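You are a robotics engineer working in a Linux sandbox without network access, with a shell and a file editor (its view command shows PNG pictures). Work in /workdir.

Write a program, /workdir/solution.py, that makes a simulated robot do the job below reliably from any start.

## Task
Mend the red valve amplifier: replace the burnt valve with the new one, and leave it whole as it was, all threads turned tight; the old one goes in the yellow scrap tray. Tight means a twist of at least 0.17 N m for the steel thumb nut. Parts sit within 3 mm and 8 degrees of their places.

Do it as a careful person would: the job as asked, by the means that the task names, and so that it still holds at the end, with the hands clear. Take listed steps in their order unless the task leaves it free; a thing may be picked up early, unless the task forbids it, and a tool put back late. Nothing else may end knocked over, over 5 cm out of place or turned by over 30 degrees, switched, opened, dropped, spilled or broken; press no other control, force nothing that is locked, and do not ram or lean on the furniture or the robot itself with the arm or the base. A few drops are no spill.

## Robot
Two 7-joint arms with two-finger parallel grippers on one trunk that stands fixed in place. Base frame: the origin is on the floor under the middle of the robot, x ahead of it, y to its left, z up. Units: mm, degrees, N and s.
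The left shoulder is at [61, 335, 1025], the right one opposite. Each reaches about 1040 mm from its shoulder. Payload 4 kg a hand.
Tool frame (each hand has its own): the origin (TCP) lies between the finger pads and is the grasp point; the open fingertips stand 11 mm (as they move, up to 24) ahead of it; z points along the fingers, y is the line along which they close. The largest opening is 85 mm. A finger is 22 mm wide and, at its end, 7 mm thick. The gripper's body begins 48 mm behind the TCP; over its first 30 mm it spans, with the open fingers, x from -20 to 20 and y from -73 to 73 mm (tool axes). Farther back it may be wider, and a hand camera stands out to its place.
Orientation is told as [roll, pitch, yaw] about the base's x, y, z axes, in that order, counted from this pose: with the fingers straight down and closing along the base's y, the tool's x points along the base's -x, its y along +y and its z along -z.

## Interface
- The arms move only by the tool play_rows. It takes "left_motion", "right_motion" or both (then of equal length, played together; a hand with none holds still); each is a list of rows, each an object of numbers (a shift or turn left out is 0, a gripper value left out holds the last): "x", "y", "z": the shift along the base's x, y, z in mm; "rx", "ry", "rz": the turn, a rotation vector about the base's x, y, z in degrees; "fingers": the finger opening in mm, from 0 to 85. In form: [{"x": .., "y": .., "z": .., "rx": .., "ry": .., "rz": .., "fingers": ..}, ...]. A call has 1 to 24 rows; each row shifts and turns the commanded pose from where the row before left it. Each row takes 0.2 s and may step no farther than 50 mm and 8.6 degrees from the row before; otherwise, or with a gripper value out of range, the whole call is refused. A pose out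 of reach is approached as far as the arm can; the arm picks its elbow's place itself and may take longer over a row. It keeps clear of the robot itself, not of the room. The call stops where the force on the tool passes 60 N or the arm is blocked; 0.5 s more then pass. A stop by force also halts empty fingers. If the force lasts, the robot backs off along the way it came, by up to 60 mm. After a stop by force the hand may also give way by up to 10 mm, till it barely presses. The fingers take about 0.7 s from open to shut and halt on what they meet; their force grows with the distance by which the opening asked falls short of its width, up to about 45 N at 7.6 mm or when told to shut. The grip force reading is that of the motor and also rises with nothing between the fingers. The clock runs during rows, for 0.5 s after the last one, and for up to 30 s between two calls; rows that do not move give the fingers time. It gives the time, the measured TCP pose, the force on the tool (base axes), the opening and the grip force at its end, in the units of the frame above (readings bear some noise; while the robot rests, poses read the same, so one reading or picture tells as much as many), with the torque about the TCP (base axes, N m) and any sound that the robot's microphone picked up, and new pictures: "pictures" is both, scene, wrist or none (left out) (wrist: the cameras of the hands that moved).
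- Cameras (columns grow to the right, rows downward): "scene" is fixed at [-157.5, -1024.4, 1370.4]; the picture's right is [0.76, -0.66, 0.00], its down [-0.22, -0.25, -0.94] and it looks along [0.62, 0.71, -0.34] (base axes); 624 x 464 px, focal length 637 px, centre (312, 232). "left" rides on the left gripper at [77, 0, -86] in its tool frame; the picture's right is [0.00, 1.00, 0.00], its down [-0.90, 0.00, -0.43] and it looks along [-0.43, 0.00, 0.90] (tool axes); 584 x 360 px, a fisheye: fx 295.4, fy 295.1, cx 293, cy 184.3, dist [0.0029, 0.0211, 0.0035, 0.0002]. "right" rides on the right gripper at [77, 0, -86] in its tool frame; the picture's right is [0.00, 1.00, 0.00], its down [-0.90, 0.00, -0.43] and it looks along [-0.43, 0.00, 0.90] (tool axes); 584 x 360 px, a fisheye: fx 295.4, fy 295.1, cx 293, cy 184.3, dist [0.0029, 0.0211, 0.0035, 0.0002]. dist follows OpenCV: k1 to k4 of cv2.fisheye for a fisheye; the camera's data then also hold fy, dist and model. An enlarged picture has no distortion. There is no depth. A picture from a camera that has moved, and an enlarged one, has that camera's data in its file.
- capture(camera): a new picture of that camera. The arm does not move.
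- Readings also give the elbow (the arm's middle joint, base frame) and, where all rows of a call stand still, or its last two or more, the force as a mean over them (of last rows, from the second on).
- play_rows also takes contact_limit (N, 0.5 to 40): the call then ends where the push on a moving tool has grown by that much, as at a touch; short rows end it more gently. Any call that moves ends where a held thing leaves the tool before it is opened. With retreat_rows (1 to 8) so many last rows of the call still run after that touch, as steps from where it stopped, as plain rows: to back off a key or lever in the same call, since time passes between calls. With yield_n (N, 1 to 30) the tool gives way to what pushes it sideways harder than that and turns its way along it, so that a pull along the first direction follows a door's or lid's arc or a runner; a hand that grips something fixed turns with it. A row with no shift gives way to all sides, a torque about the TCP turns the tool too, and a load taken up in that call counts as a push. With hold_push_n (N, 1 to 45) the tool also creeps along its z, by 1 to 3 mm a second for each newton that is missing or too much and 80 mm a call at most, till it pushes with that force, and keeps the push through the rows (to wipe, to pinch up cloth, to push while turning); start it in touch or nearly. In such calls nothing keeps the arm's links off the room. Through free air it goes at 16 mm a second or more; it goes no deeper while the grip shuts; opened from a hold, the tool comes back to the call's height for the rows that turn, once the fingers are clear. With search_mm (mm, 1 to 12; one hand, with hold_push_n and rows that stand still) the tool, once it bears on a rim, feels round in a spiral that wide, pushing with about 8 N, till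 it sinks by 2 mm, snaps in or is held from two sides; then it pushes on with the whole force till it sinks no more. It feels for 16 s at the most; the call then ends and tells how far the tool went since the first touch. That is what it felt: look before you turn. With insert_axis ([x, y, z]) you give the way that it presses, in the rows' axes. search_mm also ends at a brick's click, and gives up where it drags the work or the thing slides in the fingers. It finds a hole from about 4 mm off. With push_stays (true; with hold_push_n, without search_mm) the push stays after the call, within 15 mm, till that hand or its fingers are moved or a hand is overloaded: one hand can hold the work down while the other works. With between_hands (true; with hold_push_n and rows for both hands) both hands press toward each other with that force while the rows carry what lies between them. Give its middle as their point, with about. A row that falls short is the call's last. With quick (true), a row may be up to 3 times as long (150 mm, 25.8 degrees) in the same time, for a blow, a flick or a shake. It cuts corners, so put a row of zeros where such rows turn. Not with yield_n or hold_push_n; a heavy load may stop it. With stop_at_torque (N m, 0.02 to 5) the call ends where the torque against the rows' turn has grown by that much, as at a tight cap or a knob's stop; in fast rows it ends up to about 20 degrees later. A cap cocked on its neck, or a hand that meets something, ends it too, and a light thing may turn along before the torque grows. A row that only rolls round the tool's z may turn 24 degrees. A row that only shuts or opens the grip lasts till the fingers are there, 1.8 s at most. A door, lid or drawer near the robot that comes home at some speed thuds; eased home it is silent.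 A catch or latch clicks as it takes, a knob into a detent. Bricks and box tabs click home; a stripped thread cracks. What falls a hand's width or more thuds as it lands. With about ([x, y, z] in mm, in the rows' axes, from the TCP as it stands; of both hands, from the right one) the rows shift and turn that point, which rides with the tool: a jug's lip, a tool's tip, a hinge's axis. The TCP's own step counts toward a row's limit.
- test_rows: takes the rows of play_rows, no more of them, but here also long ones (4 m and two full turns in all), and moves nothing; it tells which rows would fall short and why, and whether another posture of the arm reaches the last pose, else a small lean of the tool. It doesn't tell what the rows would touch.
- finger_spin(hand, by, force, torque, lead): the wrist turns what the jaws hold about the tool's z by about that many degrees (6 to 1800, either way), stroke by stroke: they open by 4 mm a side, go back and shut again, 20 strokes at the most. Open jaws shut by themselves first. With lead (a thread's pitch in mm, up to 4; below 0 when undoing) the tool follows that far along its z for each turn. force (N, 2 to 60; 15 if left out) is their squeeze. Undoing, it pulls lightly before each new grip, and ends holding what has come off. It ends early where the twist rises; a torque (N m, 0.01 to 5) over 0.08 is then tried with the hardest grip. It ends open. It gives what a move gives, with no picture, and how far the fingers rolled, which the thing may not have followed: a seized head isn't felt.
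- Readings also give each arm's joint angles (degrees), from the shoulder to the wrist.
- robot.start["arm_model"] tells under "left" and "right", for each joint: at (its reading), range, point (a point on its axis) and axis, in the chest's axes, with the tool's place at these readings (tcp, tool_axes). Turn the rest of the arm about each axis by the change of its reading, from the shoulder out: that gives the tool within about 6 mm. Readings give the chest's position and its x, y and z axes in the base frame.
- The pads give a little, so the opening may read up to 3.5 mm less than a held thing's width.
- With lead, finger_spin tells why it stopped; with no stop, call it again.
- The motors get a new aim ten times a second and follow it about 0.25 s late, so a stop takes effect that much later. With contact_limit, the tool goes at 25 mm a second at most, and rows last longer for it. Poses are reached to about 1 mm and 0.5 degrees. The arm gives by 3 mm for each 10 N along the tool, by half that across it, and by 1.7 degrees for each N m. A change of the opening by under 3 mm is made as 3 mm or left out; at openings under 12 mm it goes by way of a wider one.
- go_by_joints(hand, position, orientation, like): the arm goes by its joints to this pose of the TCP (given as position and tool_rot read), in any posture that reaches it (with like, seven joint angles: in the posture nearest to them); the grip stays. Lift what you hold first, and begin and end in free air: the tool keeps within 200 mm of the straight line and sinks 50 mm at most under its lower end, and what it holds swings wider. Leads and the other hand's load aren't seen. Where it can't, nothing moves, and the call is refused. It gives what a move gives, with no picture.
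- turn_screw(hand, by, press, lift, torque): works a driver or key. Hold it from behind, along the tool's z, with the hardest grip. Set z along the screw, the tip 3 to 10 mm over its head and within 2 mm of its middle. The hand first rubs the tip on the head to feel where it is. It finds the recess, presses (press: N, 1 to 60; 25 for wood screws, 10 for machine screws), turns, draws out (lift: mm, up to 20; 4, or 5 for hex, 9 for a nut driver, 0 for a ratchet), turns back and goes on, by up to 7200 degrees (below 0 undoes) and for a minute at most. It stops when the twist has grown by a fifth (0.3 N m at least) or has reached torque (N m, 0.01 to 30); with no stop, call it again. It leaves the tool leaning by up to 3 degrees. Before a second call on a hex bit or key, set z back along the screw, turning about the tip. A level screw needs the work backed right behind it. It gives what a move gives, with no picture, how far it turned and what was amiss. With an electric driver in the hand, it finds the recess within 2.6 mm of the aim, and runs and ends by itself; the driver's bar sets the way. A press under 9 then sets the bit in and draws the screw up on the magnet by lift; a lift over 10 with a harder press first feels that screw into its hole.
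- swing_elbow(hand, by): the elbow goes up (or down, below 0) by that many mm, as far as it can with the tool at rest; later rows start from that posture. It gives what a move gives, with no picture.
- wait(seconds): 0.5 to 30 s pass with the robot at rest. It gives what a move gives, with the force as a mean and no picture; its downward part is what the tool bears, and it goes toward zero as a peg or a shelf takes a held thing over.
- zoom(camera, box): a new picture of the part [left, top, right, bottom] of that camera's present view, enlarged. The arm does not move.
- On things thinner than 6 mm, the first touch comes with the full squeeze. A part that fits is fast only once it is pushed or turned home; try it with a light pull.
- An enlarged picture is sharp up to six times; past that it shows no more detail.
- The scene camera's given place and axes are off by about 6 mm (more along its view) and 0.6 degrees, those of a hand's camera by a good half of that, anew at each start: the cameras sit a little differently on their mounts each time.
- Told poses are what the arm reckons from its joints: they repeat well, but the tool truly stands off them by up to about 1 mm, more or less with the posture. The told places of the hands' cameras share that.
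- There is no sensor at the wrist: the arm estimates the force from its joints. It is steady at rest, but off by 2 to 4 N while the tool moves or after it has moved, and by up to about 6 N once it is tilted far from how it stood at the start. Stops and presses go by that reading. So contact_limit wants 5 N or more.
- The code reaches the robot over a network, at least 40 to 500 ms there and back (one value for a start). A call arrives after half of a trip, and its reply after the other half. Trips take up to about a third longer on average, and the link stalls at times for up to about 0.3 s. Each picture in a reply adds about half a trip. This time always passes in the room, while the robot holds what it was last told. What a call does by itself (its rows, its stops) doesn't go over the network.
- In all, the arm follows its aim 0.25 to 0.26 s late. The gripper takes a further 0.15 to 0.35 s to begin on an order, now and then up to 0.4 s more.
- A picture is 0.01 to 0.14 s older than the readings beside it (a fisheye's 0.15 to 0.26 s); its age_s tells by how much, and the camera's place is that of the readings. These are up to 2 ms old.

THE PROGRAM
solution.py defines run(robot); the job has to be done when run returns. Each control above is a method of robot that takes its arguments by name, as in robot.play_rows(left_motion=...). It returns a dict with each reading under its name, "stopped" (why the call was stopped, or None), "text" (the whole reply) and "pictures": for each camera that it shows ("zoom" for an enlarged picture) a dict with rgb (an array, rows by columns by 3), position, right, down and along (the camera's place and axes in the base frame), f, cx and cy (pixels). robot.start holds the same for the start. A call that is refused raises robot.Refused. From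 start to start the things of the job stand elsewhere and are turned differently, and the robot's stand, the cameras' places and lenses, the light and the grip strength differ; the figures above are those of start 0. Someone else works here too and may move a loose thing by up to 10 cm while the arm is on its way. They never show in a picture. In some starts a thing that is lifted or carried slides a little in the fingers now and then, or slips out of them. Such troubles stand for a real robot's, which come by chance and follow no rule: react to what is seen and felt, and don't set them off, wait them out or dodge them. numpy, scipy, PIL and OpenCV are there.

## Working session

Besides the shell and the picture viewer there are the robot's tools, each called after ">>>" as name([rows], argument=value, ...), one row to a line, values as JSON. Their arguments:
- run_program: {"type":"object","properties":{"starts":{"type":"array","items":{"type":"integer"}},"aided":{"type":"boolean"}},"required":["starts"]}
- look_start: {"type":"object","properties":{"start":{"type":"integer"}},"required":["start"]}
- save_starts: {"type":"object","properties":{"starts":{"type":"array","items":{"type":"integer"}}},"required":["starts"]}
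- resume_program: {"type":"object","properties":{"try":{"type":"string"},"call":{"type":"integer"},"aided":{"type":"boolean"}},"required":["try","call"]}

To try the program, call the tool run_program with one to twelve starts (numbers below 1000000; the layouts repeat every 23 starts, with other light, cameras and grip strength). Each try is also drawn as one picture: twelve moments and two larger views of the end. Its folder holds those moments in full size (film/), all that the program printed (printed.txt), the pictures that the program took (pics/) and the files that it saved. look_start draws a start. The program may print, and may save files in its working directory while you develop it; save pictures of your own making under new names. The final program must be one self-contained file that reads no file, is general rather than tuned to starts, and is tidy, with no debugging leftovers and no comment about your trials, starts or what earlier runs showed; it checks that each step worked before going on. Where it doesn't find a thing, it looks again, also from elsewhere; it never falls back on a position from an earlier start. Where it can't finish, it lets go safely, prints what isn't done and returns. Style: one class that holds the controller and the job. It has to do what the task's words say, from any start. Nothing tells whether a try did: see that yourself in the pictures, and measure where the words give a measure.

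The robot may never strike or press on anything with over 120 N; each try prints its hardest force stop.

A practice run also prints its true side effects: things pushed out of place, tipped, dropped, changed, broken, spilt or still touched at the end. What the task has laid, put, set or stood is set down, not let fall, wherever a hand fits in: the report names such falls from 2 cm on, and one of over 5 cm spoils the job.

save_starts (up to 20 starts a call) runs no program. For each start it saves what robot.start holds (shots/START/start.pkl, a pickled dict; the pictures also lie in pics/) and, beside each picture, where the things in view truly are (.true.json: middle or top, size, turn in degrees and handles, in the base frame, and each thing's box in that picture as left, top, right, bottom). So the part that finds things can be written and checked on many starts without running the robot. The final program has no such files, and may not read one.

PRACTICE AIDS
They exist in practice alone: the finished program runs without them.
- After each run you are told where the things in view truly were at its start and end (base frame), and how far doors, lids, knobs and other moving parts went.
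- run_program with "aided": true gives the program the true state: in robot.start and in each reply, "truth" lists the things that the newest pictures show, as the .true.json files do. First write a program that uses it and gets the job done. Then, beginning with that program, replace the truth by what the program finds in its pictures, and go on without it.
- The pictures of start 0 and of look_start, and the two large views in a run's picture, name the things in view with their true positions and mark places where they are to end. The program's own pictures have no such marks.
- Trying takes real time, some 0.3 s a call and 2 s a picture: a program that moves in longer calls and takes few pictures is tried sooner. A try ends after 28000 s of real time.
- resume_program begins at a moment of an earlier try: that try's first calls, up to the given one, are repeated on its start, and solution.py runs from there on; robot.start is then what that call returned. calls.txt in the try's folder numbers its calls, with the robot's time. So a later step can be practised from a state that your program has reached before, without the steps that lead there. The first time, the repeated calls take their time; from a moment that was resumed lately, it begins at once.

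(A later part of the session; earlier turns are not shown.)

>>> run_program(starts=[12,21], aided=true)

```text
start 12: the program ran to its end; ended at 557 s after 231 calls; force stops 0; side effects: amp guard is still touched; amp nut1 is still touched; picture: runs/024_start12/film.png
truly, at the start (base frame, mm): red valve amplifier middle [653.0, -7.0, 799.0], turned -86.0 degrees; black valve guard middle [624.0, -9.0, 840.0], turned -86.0 degrees; small valve middle [620.0, 51.0, 828.0], turned -86.0 degrees; small valve middle [623.0, 11.0, 828.0], turned -86.0 degrees; new valve middle [611.0, -230.0, 766.0], turned 141.0 degrees; steel thumb nut middle [615.0, 117.0, 807.0], turned -86.0 degrees; steel thumb nut middle [633.0, -135.0, 807.0], turned -86.0 degrees; burnt valve middle [627.0, -55.0, 837.0], turned -86.0 degrees; yellow scrap tray top [884.0, 159.0, 754.0], turned -77.0 degrees; wooden valve holder middle [691.0, -288.0, 762.0], turned -86.0 degrees; blue cloth middle [668.0, 310.0, 771.0], its own corners [[555.0, 290.0, 751.0], [659.0, 310.0, 751.0], [793.0, 383.0, 752.0], [630.0, 268.0, 754.0]], 18% lying open
truly, at the end (base frame, mm): red valve amplifier middle [654.0, -7.0, 799.0], turned -86.0 degrees; black valve guard middle [624.0, -9.0, 840.0], turned -86.0 degrees; small valve middle [620.0, 51.0, 828.0], turned -86.0 degrees; small valve middle [623.0, 11.0, 828.0], turned -86.0 degrees; new valve middle [611.0, -230.0, 766.0], turned 141.0 degrees; steel thumb nut middle [615.0, 117.0, 807.0], turned -86.0 degrees; steel thumb nut middle [634.0, -135.0, 811.0], turned 10.0 degrees; burnt valve middle [628.0, -55.0, 837.0], turned -86.0 degrees; yellow scrap tray top [884.0, 159.0, 754.0], turned -77.0 degrees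; wooden valve holder middle [691.0, -288.0, 762.0], turned -86.0 degrees; blue cloth middle [668.0, 310.0, 771.0], its own corners [[555.0, 290.0, 751.0], [659.0, 310.0, 751.0], [793.0, 383.0, 752.0], [630.0, 268.0, 754.0]], 18% lying open; yellow scrap tray middle [884.0, 159.0, 765.0], turned -77.0 degrees

start 21: the program ran to its end; ended at 304 s after 176 calls; force stops 0; side effects: none; picture: runs/024_start21/film.png
truly, at the start (base frame, mm): red valve amplifier middle [643.0, -3.0, 799.0], turned -95.0 degrees; black valve guard middle [614.0, 0.0, 840.0], turned -95.0 degrees; small valve middle [618.0, 59.0, 828.0], turned -95.0 degrees; small valve middle [615.0, 20.0, 828.0], turned -95.0 degrees; new valve middle [656.0, -262.0, 803.0], turned -103.0 degrees; steel thumb nut middle [624.0, 125.0, 807.0], turned -95.0 degrees; steel thumb nut middle [603.0, -126.0, 807.0], turned -95.0 degrees; burnt valve middle [610.0, -46.0, 837.0], turned -95.0 degrees; yellow scrap tray top [872.0, 245.0, 754.0], turned -70.0 degrees; wooden valve holder middle [656.0, -262.0, 762.0], turned -103.0 degrees; blue cloth middle [668.0, 310.0, 771.0], its own corners [[555.0, 290.0, 751.0], [659.0, 310.0, 751.0], [793.0, 383.0, 752.0], [630.0, 268.0, 754.0]], 18% lying open
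truly, at the end (base frame, mm): red valve amplifier middle [643.0, -3.0, 799.0], turned -95.0 degrees; black valve guard middle [614.0, 0.0, 840.0], turned -95.0 degrees; small valve middle [618.0, 59.0, 828.0], turned -95.0 degrees; small valve middle [615.0, 20.0, 828.0], turned -95.0 degrees; new valve middle [656.0, -262.0, 803.0], turned -103.0 degrees; steel thumb nut middle [624.0, 125.0, 807.0], turned -95.0 degrees; steel thumb nut middle [603.0, -126.0, 807.0], turned -95.0 degrees; burnt valve middle [610.0, -46.0, 837.0], turned -95.0 degrees; yellow scrap tray top [872.0, 245.0, 754.0], turned -70.0 degrees; blue cloth middle [668.0, 310.0, 771.0], its own corners [[555.0, 290.0, 751.0], [659.0, 310.0, 751.0], [793.0, 383.0, 752.0], [630.0, 268.0, 754.0]], 18% lying open; wooden valve holder middle [656.0, -262.0, 762.0], turned -103.0 degrees
CRASH
```

```bash
cd /workdir && for k in 12 21; do grep calibrate runs/024_start$k/log.txt | cut -c1-140; sed -n '/^aim/,$p' runs/024_start$k/log.txt | grep -vE "was at|check|stop in|strokes (6|9|15|18|21|27) " | sed -E 's/ +/ /g' | cut -c1-150; done
```

```text
  calibrate right [ 1.5 -1.7 -3.1  0.  -0.   0.2] at [627.9  -7.2 838. ] err [ 3.9  1.8 -2. ] yaw -86.1/-86.0 tilt 0.0/0
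  calibrate left [ 1.1 -3.1  5.  -0.1  0.1 -0.1] at [624.4  -8.7 838.9] err [ 0.4  0.3 -1.1] yaw -85.9/-86.0 tilt 0.0/0
aim [ 636.7 -132.8 828.4]
gripped [ 633.9 -132.4 828. ] rot [-0.5, -0.1, -86.0] F [-9.5, -3.5, 1.2] w 24.8 t 184.3
 truth [633.0, -135.0, 807.0] -86.0 0
half [ 633.1 -132.8 827.9] rot [-0.5, 0.3, -52.2] F [-12.0, -3.4, -1.5] w 24.8 t 186.5
strokes 3 [ 631.9 -131.2 827.7] rot [-0.4, 0.1, -52.1] F [-10.8, -2.8, 0.1] w 23.2 t 198.0
strokes 12 [ 632.6 -131.9 828. ] rot [-0.4, 0.4, -52.1] F [-10.4, -2.0, 0.5] w 24.8 t 232.7
strokes 24 [ 632.5 -131.8 828. ] rot [-0.3, 0.1, -52.0] F [-12.8, -3.4, 1.8] w 24.8 t 278.6
strokes 30 [ 632.5 -131.7 827.7] rot [-0.4, 0.2, -51.9] F [-11.9, 0.1, 0.8] w 24.8 t 302.4
strokes 31 None [ 632.6 -131.9 828.1] rot [-0.3, 0.4, -52.0] F [-10.8, -4.2, 0.2] w 23.2 t 309.7
strokes 32 None [ 632.8 -131.7 827.6] rot [-0.4, 0.5, -51.8] F [-10.1, -2.1, 0.4] w 24.8 t 317.0
strokes 33 None [ 632.9 -131.8 828.1] rot [-0.4, 0.3, -52.1] F [-10.3, -2.3, 1.0] w 22.8 t 324.6
strokes 34 None [ 633. -131.8 827.8] rot [-0.4, 0.6, -52.1] F [-9.1, -2.8, 0.4] w 24.8 t 332.2
strokes 35 None [ 633.2 -131.7 828. ] rot [-0.7, 0.2, -52.2] F [-8.6, -2.5, 3.5] w 22.8 t 339.7
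strokes 36 None [ 633.2 -131.8 827.9] rot [-0.4, 0.5, -52.2] F [-11.5, -1.3, -0.1] w 24.8 t 347.3
strokes 37 None [ 633.3 -132.2 827.6] rot [-0.4, 0.6, -52.1] F [-11.9, -1.1, 2.0] w 22.8 t 354.9
strokes 38 None [ 633. -131.9 828.2] rot [-0.3, 0.4, -51.9] F [-10.6, -1.3, 1.0] w 24.8 t 362.6
strokes 39 None [ 633. -131.8 827.7] rot [-0.3, 0.5, -52.1] F [-11.3, -0.5, 1.9] w 22.8 t 370.1
strokes 40 None [ 633.6 -132.3 827.9] rot [-0.4, 0.3, -51.9] F [-9.7, -0.8, -0.4] w 24.8 t 377.4
strokes 41 None [ 633. -131.9 828.1] rot [-0.5, 0.1, -52.1] F [-9.2, -3.3, 1.9] w 22.8 t 384.8
strokes 42 None [ 633.4 -131.9 828.4] rot [-0.4, 0.4, -51.8] F [-9.3, -1.6, 1.1] w 24.8 t 392.3
strokes 43 None [ 633.8 -132.5 827.8] rot [-0.3, 0.3, -52.2] F [-10.4, 0.5, 0.6] w 22.8 t 399.9
strokes 44 None [ 633.5 -132.1 828. ] rot [-0.6, 0.2, -51.9] F [-9.4, -1.0, 1.1] w 24.8 t 407.4
strokes 45 None [ 633.5 -132. 827.5] rot [-0.3, 0.4, -52.0] F [-10.5, -1.8, 1.8] w 22.8 t 414.6
strokes 46 None [ 633.5 -132.3 827.8] rot [-0.3, 0.3, -52.0] F [-10.5, -2.5, -1.6] w 24.8 t 422.1
strokes 47 None [ 633.4 -131.9 828. ] rot [-0.4, 0.4, -51.8] F [-9.6, -1.7, 0.0] w 22.8 t 429.6
 lift right thumb nut right strokes 48 width 24.8 force 37.3 joints [ -3. 64. -57. 64. 51. 76. 80.] t 435.6
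strokes 48 True [ 633.8 -132.1 880.3] rot [-0.3, 0.4, -52.2] F [-1.5, 0.0, 1.3] w 24.8 t 439.5
 inspect right thumb nut view 31 [0.88] change [-0.2 -0. 1.4 -0. 1.1 -0. ] 
 now at [ 637.2 -130.7 859.2] err [ 0.2 2.3 -3.8] yaw -85.8/-85.0 tilt 0.8/0
 lowered right thumb nut 3.6 [ 636.7 -130.3 802.4] joints [ -0. 61. -50. 63. 45. 74. 49.] t 456.5
 truth [636.0, -133.0, 818.0] -85.0 1
 lateral 1 False [ 3.7 -0.1 -0.4] [ 640.5 -129.8 833.8] rot [-0.2, -1.3, -85.9] F [-1.4, -1.6, -2.0] w 24.8 t 460.2
 lateral -1 False [-3.7 0. 1. ] [ 633.1 -129.7 835.2] rot [-0.1, -1.2, -85.9] F [-1.7, -0.8, -1.7] w 24.8 t 462.9
 inspect right thumb nut view 34 [0.91] change [-0.3 0. 0.6 -0. -0.2 -0. ] 
 now at [ 636. -133.3 860.1] err [ 0. 1.7 -3.9] yaw -86.4/-85.0 tilt 0.3/1
 lowered right thumb nut 3.2 [ 636.7 -132.8 802.4] joints [ -1. 61. -49. 64. 45. 73. 49.] t 478.1
 felt [-3.3 0.3 -6.4 -0. -0. 0.4] F [-0.5, -1.2, -1.4] dt 7
 truth [634.0, -135.0, 812.0] -85.0 0
 lateral 1 True [0. 0.1 0. ] [ 633.8 -131.5 827.2] rot [-0.2, -1.0, -86.0] F [-1.0, -1.0, -2.6] w 24.8 t 489.4
 lateral -1 False [0. 0. 0.] [ 633.8 -131.6 827.2] rot [0.0, -0.9, -86.1] F [5.6, 0.6, -3.9] w 24.8 t 491.3
 felt [ 0.5 0.1 -1.7 -0.1 -0. -3.4] F [-6.6, 3.1, 3.8] dt 18
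 truth [634.0, -135.0, 812.0] -87.0 0
 pull back 0.0 [ 634.7 -135. 825. ] rot [0.4, -1.1, -56.5] F [-4.7, 1.3, -4.2] w 23.5 t 513.6
 pull 17 0.1 [ 634.6 -135.5 824.9] rot [0.2, -0.8, -72.7] F [-4.4, 0.9, -2.9] w 23.2 t 517.5
 truth [634.0, -135.0, 812.0] -97.0 0
 pull 34 0.0 [ 634.3 -135.4 824.6] rot [0.4, -0.9, -89.8] F [-4.6, -0.5, -2.0] w 23.2 t 521.9
 truth [634.0, -135.0, 812.0] -114.0 0
 pull 51 0.0 [ 633.9 -135.3 824.5] rot [0.2, -1.1, -106.9] F [-7.5, 0.6, -1.0] w 23.2 t 526.4
 truth [634.0, -135.0, 812.0] -131.0 0
 pull 68 0.0 [ 633.3 -135.1 824.8] rot [0.1, -1.1, -123.7] F [-6.9, -0.1, -1.7] w 22.8 t 530.9
 truth [634.0, -135.0, 812.0] -147.0 0
 pull stroke 2 0.0 [ 632.7 -135.5 823.4] rot [0.0, -0.8, -123.6] F [-5.3, -1.2, -0.6] w 24.8 t 538.9
 truth [634.0, -135.0, 811.0] 145.0 0
 pull stroke 3 0.0 [ 632.5 -135.9 823.5] rot [0.0, -1.1, -123.7] F [-7.2, -2.7, 0.6] w 22.8 t 547.2
 truth [634.0, -135.0, 811.0] 78.0 0
 pull stroke 4 0.0 [ 632.7 -135.9 823.6] rot [0.0, -1.0, -123.8] F [-7.1, -2.5, -0.1] w 24.8 t 555.3
 truth [634.0, -135.0, 811.0] 10.0 0
  calibrate right [ 2.   0.7  2.7  0.2 -0.1 -0.2] at [611.   -1.9 841.5] err [-3.  -1.9  1.5] yaw -94.5/-95.0 tilt 0.0/0
  calibrate left [ 0.2  2.4 -2.4 -0.  -0.1 -0.1] at [612.9   0.4 840.6] err [-1.1  0.4  0.6] yaw -94.8/-95.0 tilt 0.0/0
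```

```bash
cd /workdir && ls && wc -l src/* dev/* && cat src/p0_head.py src/p1_geometry.py src/p2_parts.py 2>/dev/null
```

```text
__pycache__
build.sh
dev
dv.py
mont.py
pics
runs
shots
solution.py
src
start0
sv.py
tools_layout.py
v.py
    25 src/p0_head.py
   107 src/p1_geometry.py
    69 src/p2_parts.py
   273 src/p3_vision.py
   760 src/p4_job.py
    96 dev/base.py
    97 dev/collect.py
    57 dev/dry.py
    19 dev/e1.py
    20 dev/e10.py
     8 dev/e11.py
    11 dev/e2.py
     9 dev/e3.py
    17 dev/e4.py
    24 dev/e5.py
    17 dev/e6.py
    55 dev/e7.py
    12 dev/e8.py
    13 dev/e9.py
    48 dev/extra.py
    93 dev/fit.py
   103 dev/hooks.py
    39 dev/off.py
     5 dev/pre.py
  1977 total
"""Mends the valve amplifier.

The thumb nuts and the guard come off and are parked on the table, the burnt valve is laid in the
scrap tray, the new one is pushed into the socket, and guard and nuts go back on. Things are found
by laying the edges of their shapes onto the pictures of the hands' cameras. Units: mm, degrees, N.
"""
from collections import namedtuple
from types import SimpleNamespace

import cv2
import numpy as np
from numpy.linalg import inv, norm
from scipy import ndimage
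from scipy.spatial.transform import Rotation

HANDS = ('right', 'left')
DOWN = np.diag([-1., 1., -1.])
ROW_KEYS = ('x', 'y', 'z', 'rx', 'ry', 'rz')
ROW_TURN = 7.5
UPPER_ARM, FOREARM, WRIST, STRETCH = 421, 314.5, 309.5, 728
JOINT_SIGNS = {'left': (-1, 1, 1, 1, 1, 1, 1), 'right': (1, 1, -1, 1, -1, 1, -1)}
MOUNT_DOUBT = (4, 4, 4, .4, .4, .4)
POSE_DOUBT = (.5, .5, .5, .1, .1, .1)
SEEN, SURE = .5, .65

# ---------------------------------------------------------------- geometry
# A pose is a 4 x 4 matrix; the helpers also take stacks of poses.

def frame(rotation=np.eye(3), position=(0, 0, 0)):
    rotation, position = np.asarray(rotation, float), np.asarray(position, float)
    pose = np.zeros(np.broadcast_shapes(rotation.shape[:-2], position.shape[:-1]) + (4, 4))
    pose[..., :3, :3], pose[..., :3, 3], pose[..., 3, 3] = rotation, position, 1
    return pose


def shift(x=0, y=0, z=0):
    return frame(position=np.stack(np.broadcast_arrays(x, y, z), -1))


def turn(axis, degrees):
    """A turn about 'x', 'y' or 'z'."""
    angle = np.radians(degrees)
    pose = frame(position=np.zeros(np.shape(angle) + (3,)))
    i, j = {'x': (1, 2), 'y': (2, 0), 'z': (0, 1)}[axis]
    pose[..., i, i] = pose[..., j, j] = np.cos(angle)
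    pose[..., j, i], pose[..., i, j] = np.sin(angle), -np.sin(angle)
    return pose


def nudge(six):
    """A small motion: three shifts in mm and a rotation vector in degrees."""
    return frame(Rotation.from_rotvec(six[3:], degrees=True).as_matrix(), six[:3])


def place(pose, points):
    return np.asarray(points, float) @ np.swapaxes(pose[..., :3, :3], -1, -2) + (
        pose[..., :3, 3] if pose.ndim == 2 else pose[..., None, :3, 3])


def where(pose):
    return pose[..., :3, 3]


def between(a, b):
    """The shift and the rotation vector, in base axes, that lead from a to b."""
    rotation = Rotation.from_matrix(b[:3, :3] @ a[:3, :3].T)
    return np.r_[where(b) - where(a), rotation.as_rotvec(degrees=True)]


def heading(vector):
    return np.degrees(np.arctan2(vector[..., 1], vector[..., 0]))


def tilt(pose):
    """How far the z axis of a pose is from upright."""
    return np.degrees(np.arccos(np.clip(pose[..., 2, 2], -1, 1)))


def wrapped(degrees):
    return (degrees + 180) % 360 - 180


def pointing(azimuth, lean, roll):
    """The tool leaning out of straight down toward an azimuth; roll 180 has the camera on top."""
    return turn('z', azimuth) @ turn('y', -np.asarray(lean)) @ frame(DOWN) @ turn('z', roll)


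def combinations(*ranges):
    return [values.ravel() for values in np.meshgrid(*ranges, indexing='ij')]


def sweep(a, b, step, extra_roll=0):
    """Poses from a to b: the tool's z swings the shortest way while the tool rolls about it."""
    swing = Rotation.align_vectors([b[:3, 2]], [a[:3, 2]])[0]
    rest = (swing.as_matrix() @ a[:3, :3]).T @ b[:3, :3]
    roll = heading(rest[:, 0])
    roll -= 360 * extra_roll * (1 if roll > 0 else -1)
    angle = np.hypot(np.degrees(swing.magnitude()), roll)
    count = int(np.ceil(max(norm(where(b) - where(a)) / step, angle / ROW_TURN, 1)))
    part = np.arange(1, count + 1) / count
    rotation = Rotation.from_rotvec(np.outer(part, swing.as_rotvec())).as_matrix() @ a[:3, :3]
    return frame(rotation, where(a) + np.outer(part, where(b) - where(a))) @ turn('z', part * roll)


def as_rows(start, poses):
    steps = [between(a, b) for a, b in zip([start, *poses[:-1]], poses)]
    return [dict(zip(ROW_KEYS, map(float, step))) for step in steps]


def posture(hand, shoulder, poses, swivel):
    """Joint angles for tool poses, with the elbow swung outward from the top by swivel degrees.

    Also gives the distance from the shoulder to the wrist, and how far the elbow stands out toward it."""
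    side = 1 if hand == 'left' else -1
    span = where(poses) - WRIST * poses[..., :3, 2] - shoulder
    stretch = norm(span, axis=-1, keepdims=True)
    along = span / stretch
    outward = np.cross([0, 0, 1], along)
    outward /= norm(outward, axis=-1, keepdims=True)
    upward = np.cross(along, outward)
    ahead = np.clip((UPPER_ARM ** 2 - FOREARM ** 2 + stretch ** 2) / (2 * stretch), -UPPER_ARM, UPPER_ARM - 1)
    swivel = np.radians(swivel)
    upper = ahead * along + np.sqrt(UPPER_ARM ** 2 - ahead ** 2) * (
        np.cos(swivel) * upward + side * np.sin(swivel) * outward)
    link, angles = frame(), []
    for direction in upper, span - upper, poses[..., :3, 2]:
        local = np.einsum('...ji,...j->...i', link[..., :3, :3], direction)
        bend = np.degrees(np.arctan2(norm(local[..., :2], axis=-1), local[..., 2]))
        link = link @ turn('z', heading(local)) @ turn('y', bend)
        angles += [heading(local), bend]
    angles.append(heading(np.einsum('...ji,...j->...i', link[..., :3, :3], poses[..., :3, 0])) + 180)
    return wrapped(np.stack(angles, -1) * JOINT_SIGNS[hand]), stretch[..., 0], np.cross(upper, outward)[..., 2]


# ---------------------------------------------------------------- the parts
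# A solid stands upright in its thing's frame. It has a middle, half widths, and a rounding of its
# corners and of its top; it shows the edges of its top, foot and sides that 'tfs' names.
Solid = namedtuple('Solid', 'x y a b foot top shows corner dome', defaults=('', 0, 0))
# A kind of thing has grips (tool poses in its frame), spins that leave it the same, and stances
# in which it rests on a level surface, each with the height at which its outline then lies.
Kind = namedtuple('Kind', 'solids middle size stances grips spins width lift', defaults=(None,) * 4)
# An aim names the poses to which a thing may go, the hands and grips that may take it there, and each goal's worth.
Aim = namedtuple('Aim', 'goals hands grips worth', defaults=(0,))


def cylinder(x, y, radius, foot, top, shows='', dome=0):
    return Solid(x, y, radius, radius, foot, top, shows, radius, dome)


def moved(solids, pose):
    x, y, z = where(pose)
    return [part._replace(x=part.x + x, y=part.y + y, foot=part.foot + z, top=part.top + z) for part in solids]


def headings(step, span=360):
    return turn('z', np.arange(0, span, step))


def lying(radius, length):
    return shift(z=radius) @ headings(10) @ turn('y', 90) @ shift(z=-length / 2), radius


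def grips(heights, depth, leans, azimuths=(0,)):
    """Tool poses that have a point of the thing's axis between the pads, depth ahead of the tool's origin."""
    height, lean, azimuth, roll = combinations(heights, leans, azimuths, (0, 180))
    return shift(z=height) @ pointing(azimuth, lean, roll) @ shift(z=-depth)


TABLE_HEIGHT, CHASSIS_HEIGHT, TRAY_FLOOR = 750, 46, 4
STUD_X, STUD_HEIGHT, FLANGE = 126, 14, 3
SOCKET, IN_HOLDER = shift(46, 0, 1.5), shift(z=14)
THREAD, STROKE, TIGHT = 5, 68, .2

CHASSIS = Solid(0, 35.6, 159, 84.1, -CHASSIS_HEIGHT, -2, 't')
AMPLIFIER = Kind(
    [CHASSIS, Solid(-10, -54, 95, 9, -36, -10), cylinder(-8, 88, 12, 0, 52),
     Solid(75, 90.3, 43.4, 12.5, 0, 50.8, 't'), Solid(75, 90, 33, 23, 0, 44),
     Solid(-85, 90.3, 35.3, 12.5, 0, 42.9, 't'), Solid(-85, 90, 27, 23, 0, 37),
     cylinder(-STUD_X, 0, 2.5, 0, STUD_HEIGHT), cylinder(STUD_X, 0, 2.5, 0, STUD_HEIGHT),
     cylinder(-20, 0, 11.5, 0, 62), cylinder(-60, 0, 11.5, 0, 62),
     cylinder(46, 0, 17, 0, 11.6, 't'), cylinder(46, 0, 9.5, 0, 11.6, 't')],
    (0, 35, 0), 200, [(shift(z=CHASSIS_HEIGHT) @ headings(4), CHASSIS_HEIGHT)])
GUARD = Kind(
    [Solid(0, 0, 87.5, 27.6, 0, 86.5, 'ts'), Solid(0, 0, 141.8, 18.2, 0, 1.2, 't')],
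    (0, 0, 50), 145, [(headings(5, 180), 88)], grips([74], 4, (-30, -15, 0, 15, 30)), headings(360), 56, 100)
NUT = Kind(
    [cylinder(0, 0, 12.5, 6, 15.8, 'tfs'), cylinder(0, 0, 6.5, 0, 6, 'f'), cylinder(0, 0, 2.8, 0, 15.8, 'tf')],
    (0, 0, 8), 20, [(headings(360), 16), lying(12, 22), (shift(z=5) @ headings(15) @ turn('y', 50), 15),
                    (shift(z=16)[None] @ turn('x', 180), 10)],
    np.r_[grips([8], 18, [0]), grips([11], 17, (45, 135))], headings(15), 24, 50)
VALVE = Kind(
    [cylinder(0, 0, 15.8, 11.6, 28.6, 'tfs'), cylinder(0, 0, 14.9, 28.6, 79.8, 'ts', 14.9),
     cylinder(0, 0, 8.9, 0, 11.6, 's')],
    (0, 0, 39.5), 45, [lying(15.5, 79), (headings(360), 28)], grips((45, 52), 16, range(0, 91, 15)), headings(15), 30, 60)
HOLDER = Kind(
    [Solid(0, 0, 27.6, 27.6, 0, 24, 't')],
    (0, 0, 20), 45, [(headings(8, 90), 25)], grips([18], 12, (-20, 0, 20), (0, 90)), headings(360), 55, 40)
TRAY = Kind(
    [Solid(0, 0, 62, 72, 0, TRAY_FLOOR)] + [Solid(x, 0, 1.3, 66, 0, 30, 't') for x in (-61.2, 61.2)]
    + [Solid(0, y, 56, 1.3, 0, 30, 't') for y in (-71.2, 71.2)],
    (0, 0, 20), 100, [(headings(5, 180), 30)])
```

```bash
cd /workdir && tail -30 runs/024_start21/log.txt | cut -c1-250; cat dev/extra.py; cat build.sh
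```

```text
  spot scrap tray r130 left views [22, 23] False [] None cpu 0.3
  spot scrap tray r130 left views [24, 25] False [0.15, 0.24, 0.16, 0.17, 0.14] None cpu 0.6
  spot scrap tray r130 left views [26, 27] False [] None cpu 0.3
  spot scrap tray r130 left views [28, 29] False [] None cpu 0.3
  spot scrap tray r130 right views [30, 31] False [0.17, 0.16, 0.16, 0.16, 0.09] None cpu 0.5
    jump [-76. -77. -41. 114. -49.  90.  27.] [  2.  14. -74. 114.  47.  82. -96.]
  spot scrap tray r130 left views [32, 33] False [0.14, 0.17, 0.16, 0.11, 0.12] None cpu 0.6
  spot scrap tray r130 right views [34, 35] False [0.14, 0.19, 0.12, 0.14, 0.14] None cpu 0.6
    jump [ -67.  -14. -132.  106.   28.   59.  -61.] [ 33.  18. -58. 106.  51.  79. -88.]
  spot scrap tray r130 left views [36, 37] False [0.1, 0.11, 0.11] None cpu 0.5
    jump [ 50. -49.  71. 115.  21.  61.  16.] [-128.   17.  -73.  112.  -21.   62.   66.]
    jump [-143.   -4. -175.  115.   38.   68.  -79.] [-27.  18. -79. 113.  50.  85. -99.]
  spot scrap tray r130 left views [38, 39] False [0.18, 0.11] None cpu 0.4
    jump [ -64.  -10. -126.  111.   30.   62.  -68.] [ 15.  17. -71. 111.  50.  82. -94.]
  spot scrap tray r130 right views [40, 41] False [0.15, 0.11, 0.13, 0.12, 0.12] None cpu 0.5
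  spot scrap tray r130 right views [42, 43] False [0.17, 0.17, 0.15, 0.15, 0.12] None cpu 0.5
  spot scrap tray r130 right views [44, 45] False [0.16, 0.16, 0.2, 0.16, 0.15] None cpu 0.5
    jump [ 63. -55.  65. 116.  28.  66.   8.] [-122.   17.  -78.  113.  -21.   63.   67.]
  spot scrap tray r130 right views [46, 47] False [0.19, 0.16, 0.15, 0.13, 0.13] None cpu 0.5
!! CRASH Traceback (most recent call last):
  File "solution.py", line 1343, in run
    j.survey()
    ~~~~~~~~^^
  File "solution.py", line 859, in survey
    self.locate(self.tray, hint=tray)
    ~~~~~~~~~~~^^^^^^^^^^^^^^^^^^^^^^
  File "solution.py", line 811, in locate
    raise RuntimeError(f'the {thing.name} is nowhere to be seen')
RuntimeError: the scrap tray is nowhere to be seen

def run(robot):
    j = Dev(robot); j.t0 = time.time()
    try:
        j.survey()
        nut = j.nuts[0]
        hand, pose = j.nut_grasp(nut)
        j.grasp(nut, hand, pose)
        h = j.hand
        def show(tag):
            log(tag, where(j.here()), 'rot', j.state[h + '_tool_rot'], 'F', j.state[h + '_contact_force'], 'w', j.state[h + '_width'], 't', j.state['time_s'])
        def tr():
            j.picture(where(j.here() @ shift(z=18)), 40)
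            T = [t for t in j.state['truth'] if 'nut' in t['name']]
            t = min(T, key=lambda t: norm(middle(nut) - t['centre'])); log('   truth', t['centre'], t['yaw'], t['tilt'])
        log('aim', where(pose)); show('gripped'); tr()
        j.strokes(nut, -1, 0); show('half')
        for k in range(10):
            j.strokes(nut, -1, 3); show(f'strokes {nut.strokes}')
        for k in range(20):
            j.strokes(nut, -1, 1)
            off = j.comes_off(nut); show(f'strokes {nut.strokes} {off}')
            if off: break
        aim = Aim((pose @ inv(NUT.grips[0]))[None], [hand], NUT.grips[:1])
        def lateral():
            j.play([{'z': .7}])
            home = j.here()
            for s in 1, -1:
                st = j.glide(home @ shift(y=3.5 * s), 1, contact_limit=7); show(f' lateral {s} {bool(st)} {between(home, j.here())[:3]}')
            j.glide(home)
        def pull(tag):
            height = j.here()[2, 3]; j.play([{'z': 4.}, {}, {}]); show(f' pull {tag} {j.here()[2, 3] - height:.1f}'); j.play([{'z': -4.}])
        goal = j.lower(Aim(shift(y=2.5) @ aim.goals, [hand], aim.grips), near=14); tr()
        lateral(); j.rise(50)
        for k in range(3):
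            goal = j.lower(aim, near=14)
            if j.too_high(goal) > 3: j.feel_in(3.5)
            tr()
            if j.too_high(goal) < 2: break
            j.rise(50)
        lateral()
        j.feel_in(3.5); tr()
        j.play([{'rz': 17.}] * 2); pull('back')
        for k in range(4):
            j.play([{'rz': -17., 'z': -.25}]); pull(f'{17 * k + 17}'); tr()
        j.held = None
        for k in range(3):
            j.strokes(nut, 1, 1); pull(f'stroke {k + 2}'); tr()
    except Exception: log('!! CRASH', traceback.format_exc()); builtins.print('CRASH')
#!/bin/bash
# build.sh            -> final ; build.sh dev [LAST] [RESUME]
cd /workdir
cat src/p0_head.py src/p1_geometry.py src/p2_parts.py src/p3_vision.py src/p4_job.py > solution.py
if [ "$1" = dev ]; then cat dev/hooks.py >> solution.py; echo "LAST = ${2:-None}" >> solution.py; if [ -n "$3" ]; then echo "RESUME = '/workdir/runs/$3.pkl'" >> solution.py; else echo "RESUME = None" >> solution.py; fi; [ -f dev/extra.py ] && cat dev/extra.py >> solution.py; fi
python -m py_compile solution.py && wc -l solution.py
```

```bash
cd /workdir && cat src/p3_vision.py
```

```text
# ---------------------------------------------------------------- shapes

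def distance(solids, points):
    """The signed distance from points to the nearest of the solids, all in one frame."""
    nearest = np.full(points.shape[:-1], np.inf, np.float32)
    x, y, z = np.moveaxis(points.astype(np.float32), -1, 0)
    for part in solids:
        across, along = abs(x - part.x) - (part.a - part.corner), abs(y - part.y) - (part.b - part.corner)
        wall = np.hypot(across.clip(0), along.clip(0)) + np.maximum(across, along).clip(None, 0)
        wall = wall - part.corner + part.dome
        end = np.maximum(part.foot - z, z - part.top + part.dome)
        gap = np.hypot(wall.clip(0), end.clip(0)) + np.maximum(wall, end).clip(None, 0) - part.dome
        nearest = np.minimum(nearest, gap)
    return nearest


def edges(part, eye):
    """The rims and the outline of a solid as seen from an eye, as pairs of end points."""
    arc = np.linspace(0, 90, 8 if part.corner else 1) + np.arange(0, 360, 90)[:, None]
    signs = np.array([[1, 1], [-1, 1], [-1, -1], [1, -1]])[:, None]
    ring = signs * [part.a - part.corner, part.b - part.corner] + [part.x, part.y]
    ring = (ring + part.corner * np.stack([np.cos(np.radians(arc)), np.sin(np.radians(arc))], -1)).reshape(-1, 2)
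    ring = ring[norm(np.roll(ring, -1, 0) - ring, axis=1) > .01]
    side = np.roll(ring, -1, 0) - ring
    facing = ((eye[:2] - ring) * side[:, ::-1] * [1, -1]).sum(1) > 0
    upright = (facing != np.roll(facing, 1)) | (part.corner == 0)
    foot, top = (np.c_[ring, np.full(len(ring), z)] for z in (part.foot, part.top - part.dome))
    loops = [foot, top]
    if part.dome:
        centre = np.array([part.x, part.y, part.top - part.dome])
        near = part.dome / norm(eye - centre)
        toward = Rotation.align_vectors([eye - centre], [[0, 0, 1]])[0]
        circle = turn('z', np.arange(0, 360, 12))[:, :3, 0] * np.sqrt(1 - near ** 2) + [0, 0, near]
        loops[1] = centre + part.dome * toward.apply(circle)
    lines = {'t': np.stack([loops[1], np.roll(loops[1], -1, 0)], 1),
             'f': np.stack([loops[0], np.roll(loops[0], -1, 0)], 1),
             's': np.stack([foot[upright], top[upright]], 1)}
    return np.concatenate([lines[kind] for kind in part.shows])


def samples(solids, eye, count):
    """Points along the edges of each solid that the solids do not hide, and the edges' directions."""
    found = []
    for lines in filter(len, (edges(part, eye) for part in solids if part.shows)):
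        length = norm(lines[:, 1] - lines[:, 0], axis=1)
        ends = np.cumsum(length)
        marks = np.arange(.5, ends[-1], max(ends[-1] / count, 1))
        index = np.searchsorted(ends, marks)
        directions = (lines[index, 1] - lines[index, 0]) / length[index, None]
        found.append(np.c_[lines[index, 1] - directions * (ends[index] - marks)[:, None], directions])
    points, directions = np.hsplit(np.concatenate(found), 2)
    shown = ~hidden(solids, points, eye) & (distance(solids, points) > -.3)
    return points[shown], directions[shown]


def hidden(solids, points, eye):
    rays = eye - points
    rays /= norm(rays, axis=1, keepdims=True)
    steps = np.r_[1, 2, 3.5, 5:30:3, 32:130:7]
    return (distance(solids, points[:, None] + rays[:, None] * steps[:, None]) < -.35).any(1)


def body_points(solids):
    """Points that fill the solids."""
    found = []
    for part in solids:
        limits = (part.x - part.a, part.x + part.a), (part.y - part.b, part.y + part.b), (part.foot, part.top)
        points = np.transpose(combinations(*(np.linspace(a, b, int((b - a) / 22) + 3) for a, b in limits)))
        found.append(points[distance([part], points) < .1])
    return np.concatenate(found)


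def hand_spheres(width):
    """The gripper with its camera and the wrist as spheres in the tool frame: x, y, z, radius."""
    half, tip = width / 2, fingertip(width)
    side = [(x, half + 3.75, tip - back, 3.75) for x in (-7.5, 0, 7.5) for back in (3.5, 10, 17)]
    side += [(x, half + y, tip, 0) for x in (-11, 11) for y in (.5, 7)]
    side += [(x, half + y, tip - back, r) for x in (-5, 5) for y, back, r in ((7, 26, 7), (9, 38, 9))]
    side += [(x, y, z, 12) for x in (-7, 7) for y, z in
             ((half + 20, tip - 52), (half / 2 + 38, -48), (55, -68), (25, -48), (35, -68))]
    middle = [(0, 0, -68, 20), (0, 0, -100, 42), (0, 0, -130, 46), (0, 0, -160, 52), (0, 0, -200, 50),
              (0, 0, -250, 55), (0, 0, -WRIST, 62), (82, 0, -96, 26), (60, 0, -125, 28), (40, 0, -150, 32)]
    return np.concatenate([side, np.multiply(side, [1, -1, 1, 1]), middle])


def fingertip(width):
    """How far the fingertips stand ahead of the tool's origin."""
    return np.sqrt(57.5 ** 2 - (width / 2 - 5.5) ** 2) - 33


# ---------------------------------------------------------------- pictures

def pixels(lens, points):
    """Where points, given in the camera's frame, show in its picture."""
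    x, y, z = np.moveaxis(points, -1, 0)
    if lens.get('dist') is None:
        scale = 1 / np.maximum(z, 1)
    else:
        off_axis = np.hypot(x, y) + 1e-6
        angle = np.arctan2(off_axis, z)
        scale = angle * np.polyval([*lens['dist'][::-1], 1], angle ** 2) / off_axis
    return np.stack([lens['cx'] + lens['f'] * x * scale, lens['cy'] + lens.get('fy', lens['f']) * y * scale], -1)


def lookup(image, uv):
    """The image's values at any array of pixel places; 0 outside of it."""
    flat = uv.reshape(-1, 2).astype(np.float32) - .5
    grid = np.resize(flat, (len(flat) // 2048 + 1, 2048, 2))
    values = cv2.remap(image, grid, None, cv2.INTER_LINEAR)
    return values.reshape(-1, image.shape[2])[:len(flat)].reshape(uv.shape[:-1] + image.shape[2:])


def inside(view, uv, border):
    return ((uv > border) & (uv < np.array(view.image.shape[1::-1]) - border)).all(-1)


def edge_field(image):
    """The direction of the edges as a double angle, about 1 long on clear ones."""
    smooth = np.log(cv2.GaussianBlur(image, (0, 0), 1.2) + 12)
    gx, gy = (cv2.Sobel(smooth, -1, *order) / 8 for order in ((1, 0), (0, 1)))
    field = np.dstack([(gx ** 2 - gy ** 2).sum(2), 2 * (gx * gy).sum(2)])
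    return field / (norm(field, axis=2, keepdims=True) + .04 ** 2)


def edge_offsets(image, uv, normals, reach):
    """How far along its normal each point lies from the likeliest edge, and how clear that edge is."""
    span = int(np.clip(reach * 1.5, 3, 60))
    steps = np.arange(-span - 2., span + 3)
    lines = uv[:, None] + steps[:, None] * normals[:, None]
    left, right = (lookup(image, lines + side * normals[:, None, ::-1] * [1, -1]) for side in (-1.2, 1.2))
    profile = (left + right) / 2
    slope = norm(profile[:, 2:] - profile[:, :-2], axis=2) / 2
    askew = norm(left - right, axis=2)[:, 2:-2] / 2.4
    before, peak, after = slope[:, :-2], slope[:, 1:-1], slope[:, 2:]
    contrast = (peak - 1.5 * askew).clip(0) / (norm(profile[:, 2:-2], axis=2) + 40)
    clear = contrast ** 2 / (contrast ** 2 + .015 ** 2) * (peak >= before) * (peak > after)
    offsets = steps[2:-2] + (after - before) / np.maximum(4 * peak - 2 * before - 2 * after, 1e-3) * (clear > 0)
    best = np.argmax(clear * contrast ** .25 * np.exp(-(offsets / reach) ** 2), 1)
    return offsets[np.arange(len(uv)), best], clear[np.arange(len(uv)), best]


def camera_pose(picture):
    return frame(np.c_[picture['right'], picture['down'], picture['along']], picture['position'])


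def as_view(picture, mount, spheres):
    """A picture made ready for measuring, with a mask of what the robot's own spheres leave free."""
    pose = camera_pose(picture) @ mount
    free = np.ones(picture['rgb'].shape[:2] + (1,), np.float32)
    centres = place(inv(pose), spheres[:, :3])
    for centre, radius in zip(centres, spheres[:, 3] + 3):
        if centre[2] > radius + 15:
            toward = Rotation.align_vectors([centre], [[0, 0, 1]])[0]
            rim = centre + toward.apply(turn('z', np.arange(0, 360, 30))[:, :3, 0]) * radius
            cv2.fillConvexPoly(free, pixels(picture, rim).clip(-5000, 5000).astype(np.int32), 0)
    return SimpleNamespace(lens=picture, pose=pose, free=free, fields={}, image=picture['rgb'].astype(np.float32))


def image_of(view, points):
    return pixels(view.lens, place(inv(view.pose), points))


def sight(view, solids, pose, others):
    """A view with the edge points of solids that it shows and the edges' directions, in the base frame."""
    eye = where(view.pose)
    points, directions = samples(solids, place(inv(pose), eye), 100)
    points, directions = place(pose, points), directions @ pose[:3, :3].T
    uv = image_of(view, points)
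    shown = inside(view, uv, 8) & (lookup(view.free, uv)[:, 0] > .9)
    for other in others:
        local = inv(other.pose)
        shown &= ~hidden(other.kind.solids, place(local, points), place(local, eye))
    return view, points[shown], directions[shown]


def normals_in_picture(tangents):
    return tangents[..., ::-1] * [1, -1] / (norm(tangents, axis=-1, keepdims=True) + 1e-9)


def agreement(view, uv, normals, blur):
    """How well the picture's edges run across the normals, for each row of pixel places."""
    if blur not in view.fields:
        view.fields[blur] = cv2.GaussianBlur(edge_field(view.image) * view.free, (0, 0), blur)
    x, y = normals.T
    return lookup(view.fields[blur], uv).reshape(len(uv), -1) @ np.c_[x * x - y * y, 2 * x * y].ravel()


def align(sights, about, doubt, search, mount_doubt=(0,) * 6):
    """Lay edge points onto the edges in their pictures, from up to search mm off.

    The points move together, about a frame and by about the doubt of each of its six freedoms; each
    view may move a little, and all of them with their camera on its mount. Gives the points' motion,
    the camera's motion, and for each view the share of its points that then lie on an edge."""
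    doubts = np.array([doubt, mount_doubt] + [POSE_DOUBT] * len(sights), float)
    guess = np.zeros(doubts.shape)

    def project(view, points, values):
        return pixels(view.lens, place(inv(view.pose @ nudge(values[6:])) @ about @ nudge(values[:6]) @ inv(about), points))

    for stage, reach in enumerate([search, 3, 3, 2, 1.5, 1, 1]):
        table = []
        for number, (view, points, directions) in enumerate(sights):
            shares = np.zeros((2, len(doubts)))
            shares[0, 0] = shares[1, 1] = shares[1, 2 + number] = 1
            values = (shares @ (guess * doubts)).ravel()
            uv = project(view, points, values)
            normals = normals_in_picture(project(view, points + directions, values) - uv)
            scale = view.lens['f'] / norm(where(about) - where(view.pose))
            window = max(scale * (reach if stage else 3), 1.5)
            if stage:
                offsets, clear = edge_offsets(view.image, uv, normals, window)
            else:
                blur = max(1, round(scale))
                shifts = np.transpose(combinations(*[np.arange(-reach * scale, reach * scale, blur)] * 2))
                best = np.argmax(agreement(view, uv + shifts[:, None], normals, blur))
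                offsets, clear = normals @ shifts[best], np.ones(len(uv))
            slopes = [((project(view, points, values + .01 * unit) - uv) * normals).sum(1) / .01 for unit in np.eye(12)]
            slopes = np.einsum('kin,kp,pi->npi', np.reshape(slopes, (2, 6, -1)), shares, doubts)
            table.append(np.c_[slopes.reshape(len(uv), -1) / window, offsets / window, clear, 0 * clear + number])
        table = np.concatenate(table)
        slopes, (offsets, clear, number) = table[:, :-3], table[:, -3:].T
        step = np.zeros(guess.size)
        for width in (1, .7, .5, .35, .25) if stage else (10,):
            weighted = slopes.T * clear / (1 + ((offsets - slopes @ step) / width) ** 2) ** 2
            step = np.linalg.solve(weighted @ slopes + np.eye(guess.size), weighted @ offsets - guess.ravel())
        guess += step.reshape(-1, 6)
    motions = list(map(nudge, guess * doubts))
    hits = clear * (abs(offsets - slopes @ step) < .7)
    support = [hits[number == k].mean() for k in range(len(sights))]
    return about @ motions[0] @ inv(about), motions[1], np.array(support)


def chart(centre, radius, height, cell):
    """A square grid of points on a level plane."""
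    steps = np.arange(-radius, radius + cell, cell)
    return np.dstack(np.broadcast_arrays(centre[0] + steps, centre[1] + steps[:, None], height))


def from_above(view, grid):
    """A view redrawn on a grid, and where it shows that grid."""
    uv = image_of(view, grid)
    return lookup(view.image, uv), lookup(view.free, uv)[..., 0] * inside(view, uv, 5)


def tints(view, grid):
    """For a grid: where a view shows it, its brightness, and the logarithms of red to green and green to blue."""
    picture, shown = from_above(view, grid)
    red, green, blue = np.moveaxis(np.log(picture + 5), 2, 0)
    return shown > .9, picture.max(2), red - green, green - blue


def seek(kind, stances, height, views, centre, radius):
    """The poses near a centre at which a kind's outline at some height fits the views best."""
    cell, half = max(kind.size / 35, 1), min(kind.size, 35) + 5
    grid = chart(centre, radius + half * cell, height, cell)
    pictures, shown = zip(*(from_above(view, grid) for view in views))
    field = sum(edge_field(picture) * part[..., None] for picture, part in zip(pictures, shown))
    field = cv2.GaussianBlur(field / np.maximum(sum(shown), 1)[..., None], (0, 0), 1)
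    scores = []
    for stance in stances:
        points, directions = samples(kind.solids, place(inv(stance), [0, 0, 5000]), 300)
        points, (x, y, _) = place(stance, points), stance[:3, :3] @ directions.T
        level = abs(points[:, 2] - height) < 10
        template = np.zeros((2 * half + 1, 2 * half + 1, 2), np.float32)
        columns, rows = np.round(points[level, :2] / cell + half).astype(int).T
        template[rows, columns] = np.c_[y * y - x * x, -2 * x * y][level]
        scores.append(cv2.matchTemplate(field, template, cv2.TM_CCORR) / (norm(template, axis=2).sum() + 1))
    scores = np.array(scores)
    peaks = np.argwhere(scores == ndimage.maximum_filter(scores, (5, 9, 9), mode='wrap'))
    peaks = peaks[np.argsort(-scores[tuple(peaks.T)])[:40]]
    return [shift(*grid[row + half, column + half, :2]) @ stances[k] for k, row, column in peaks]
```

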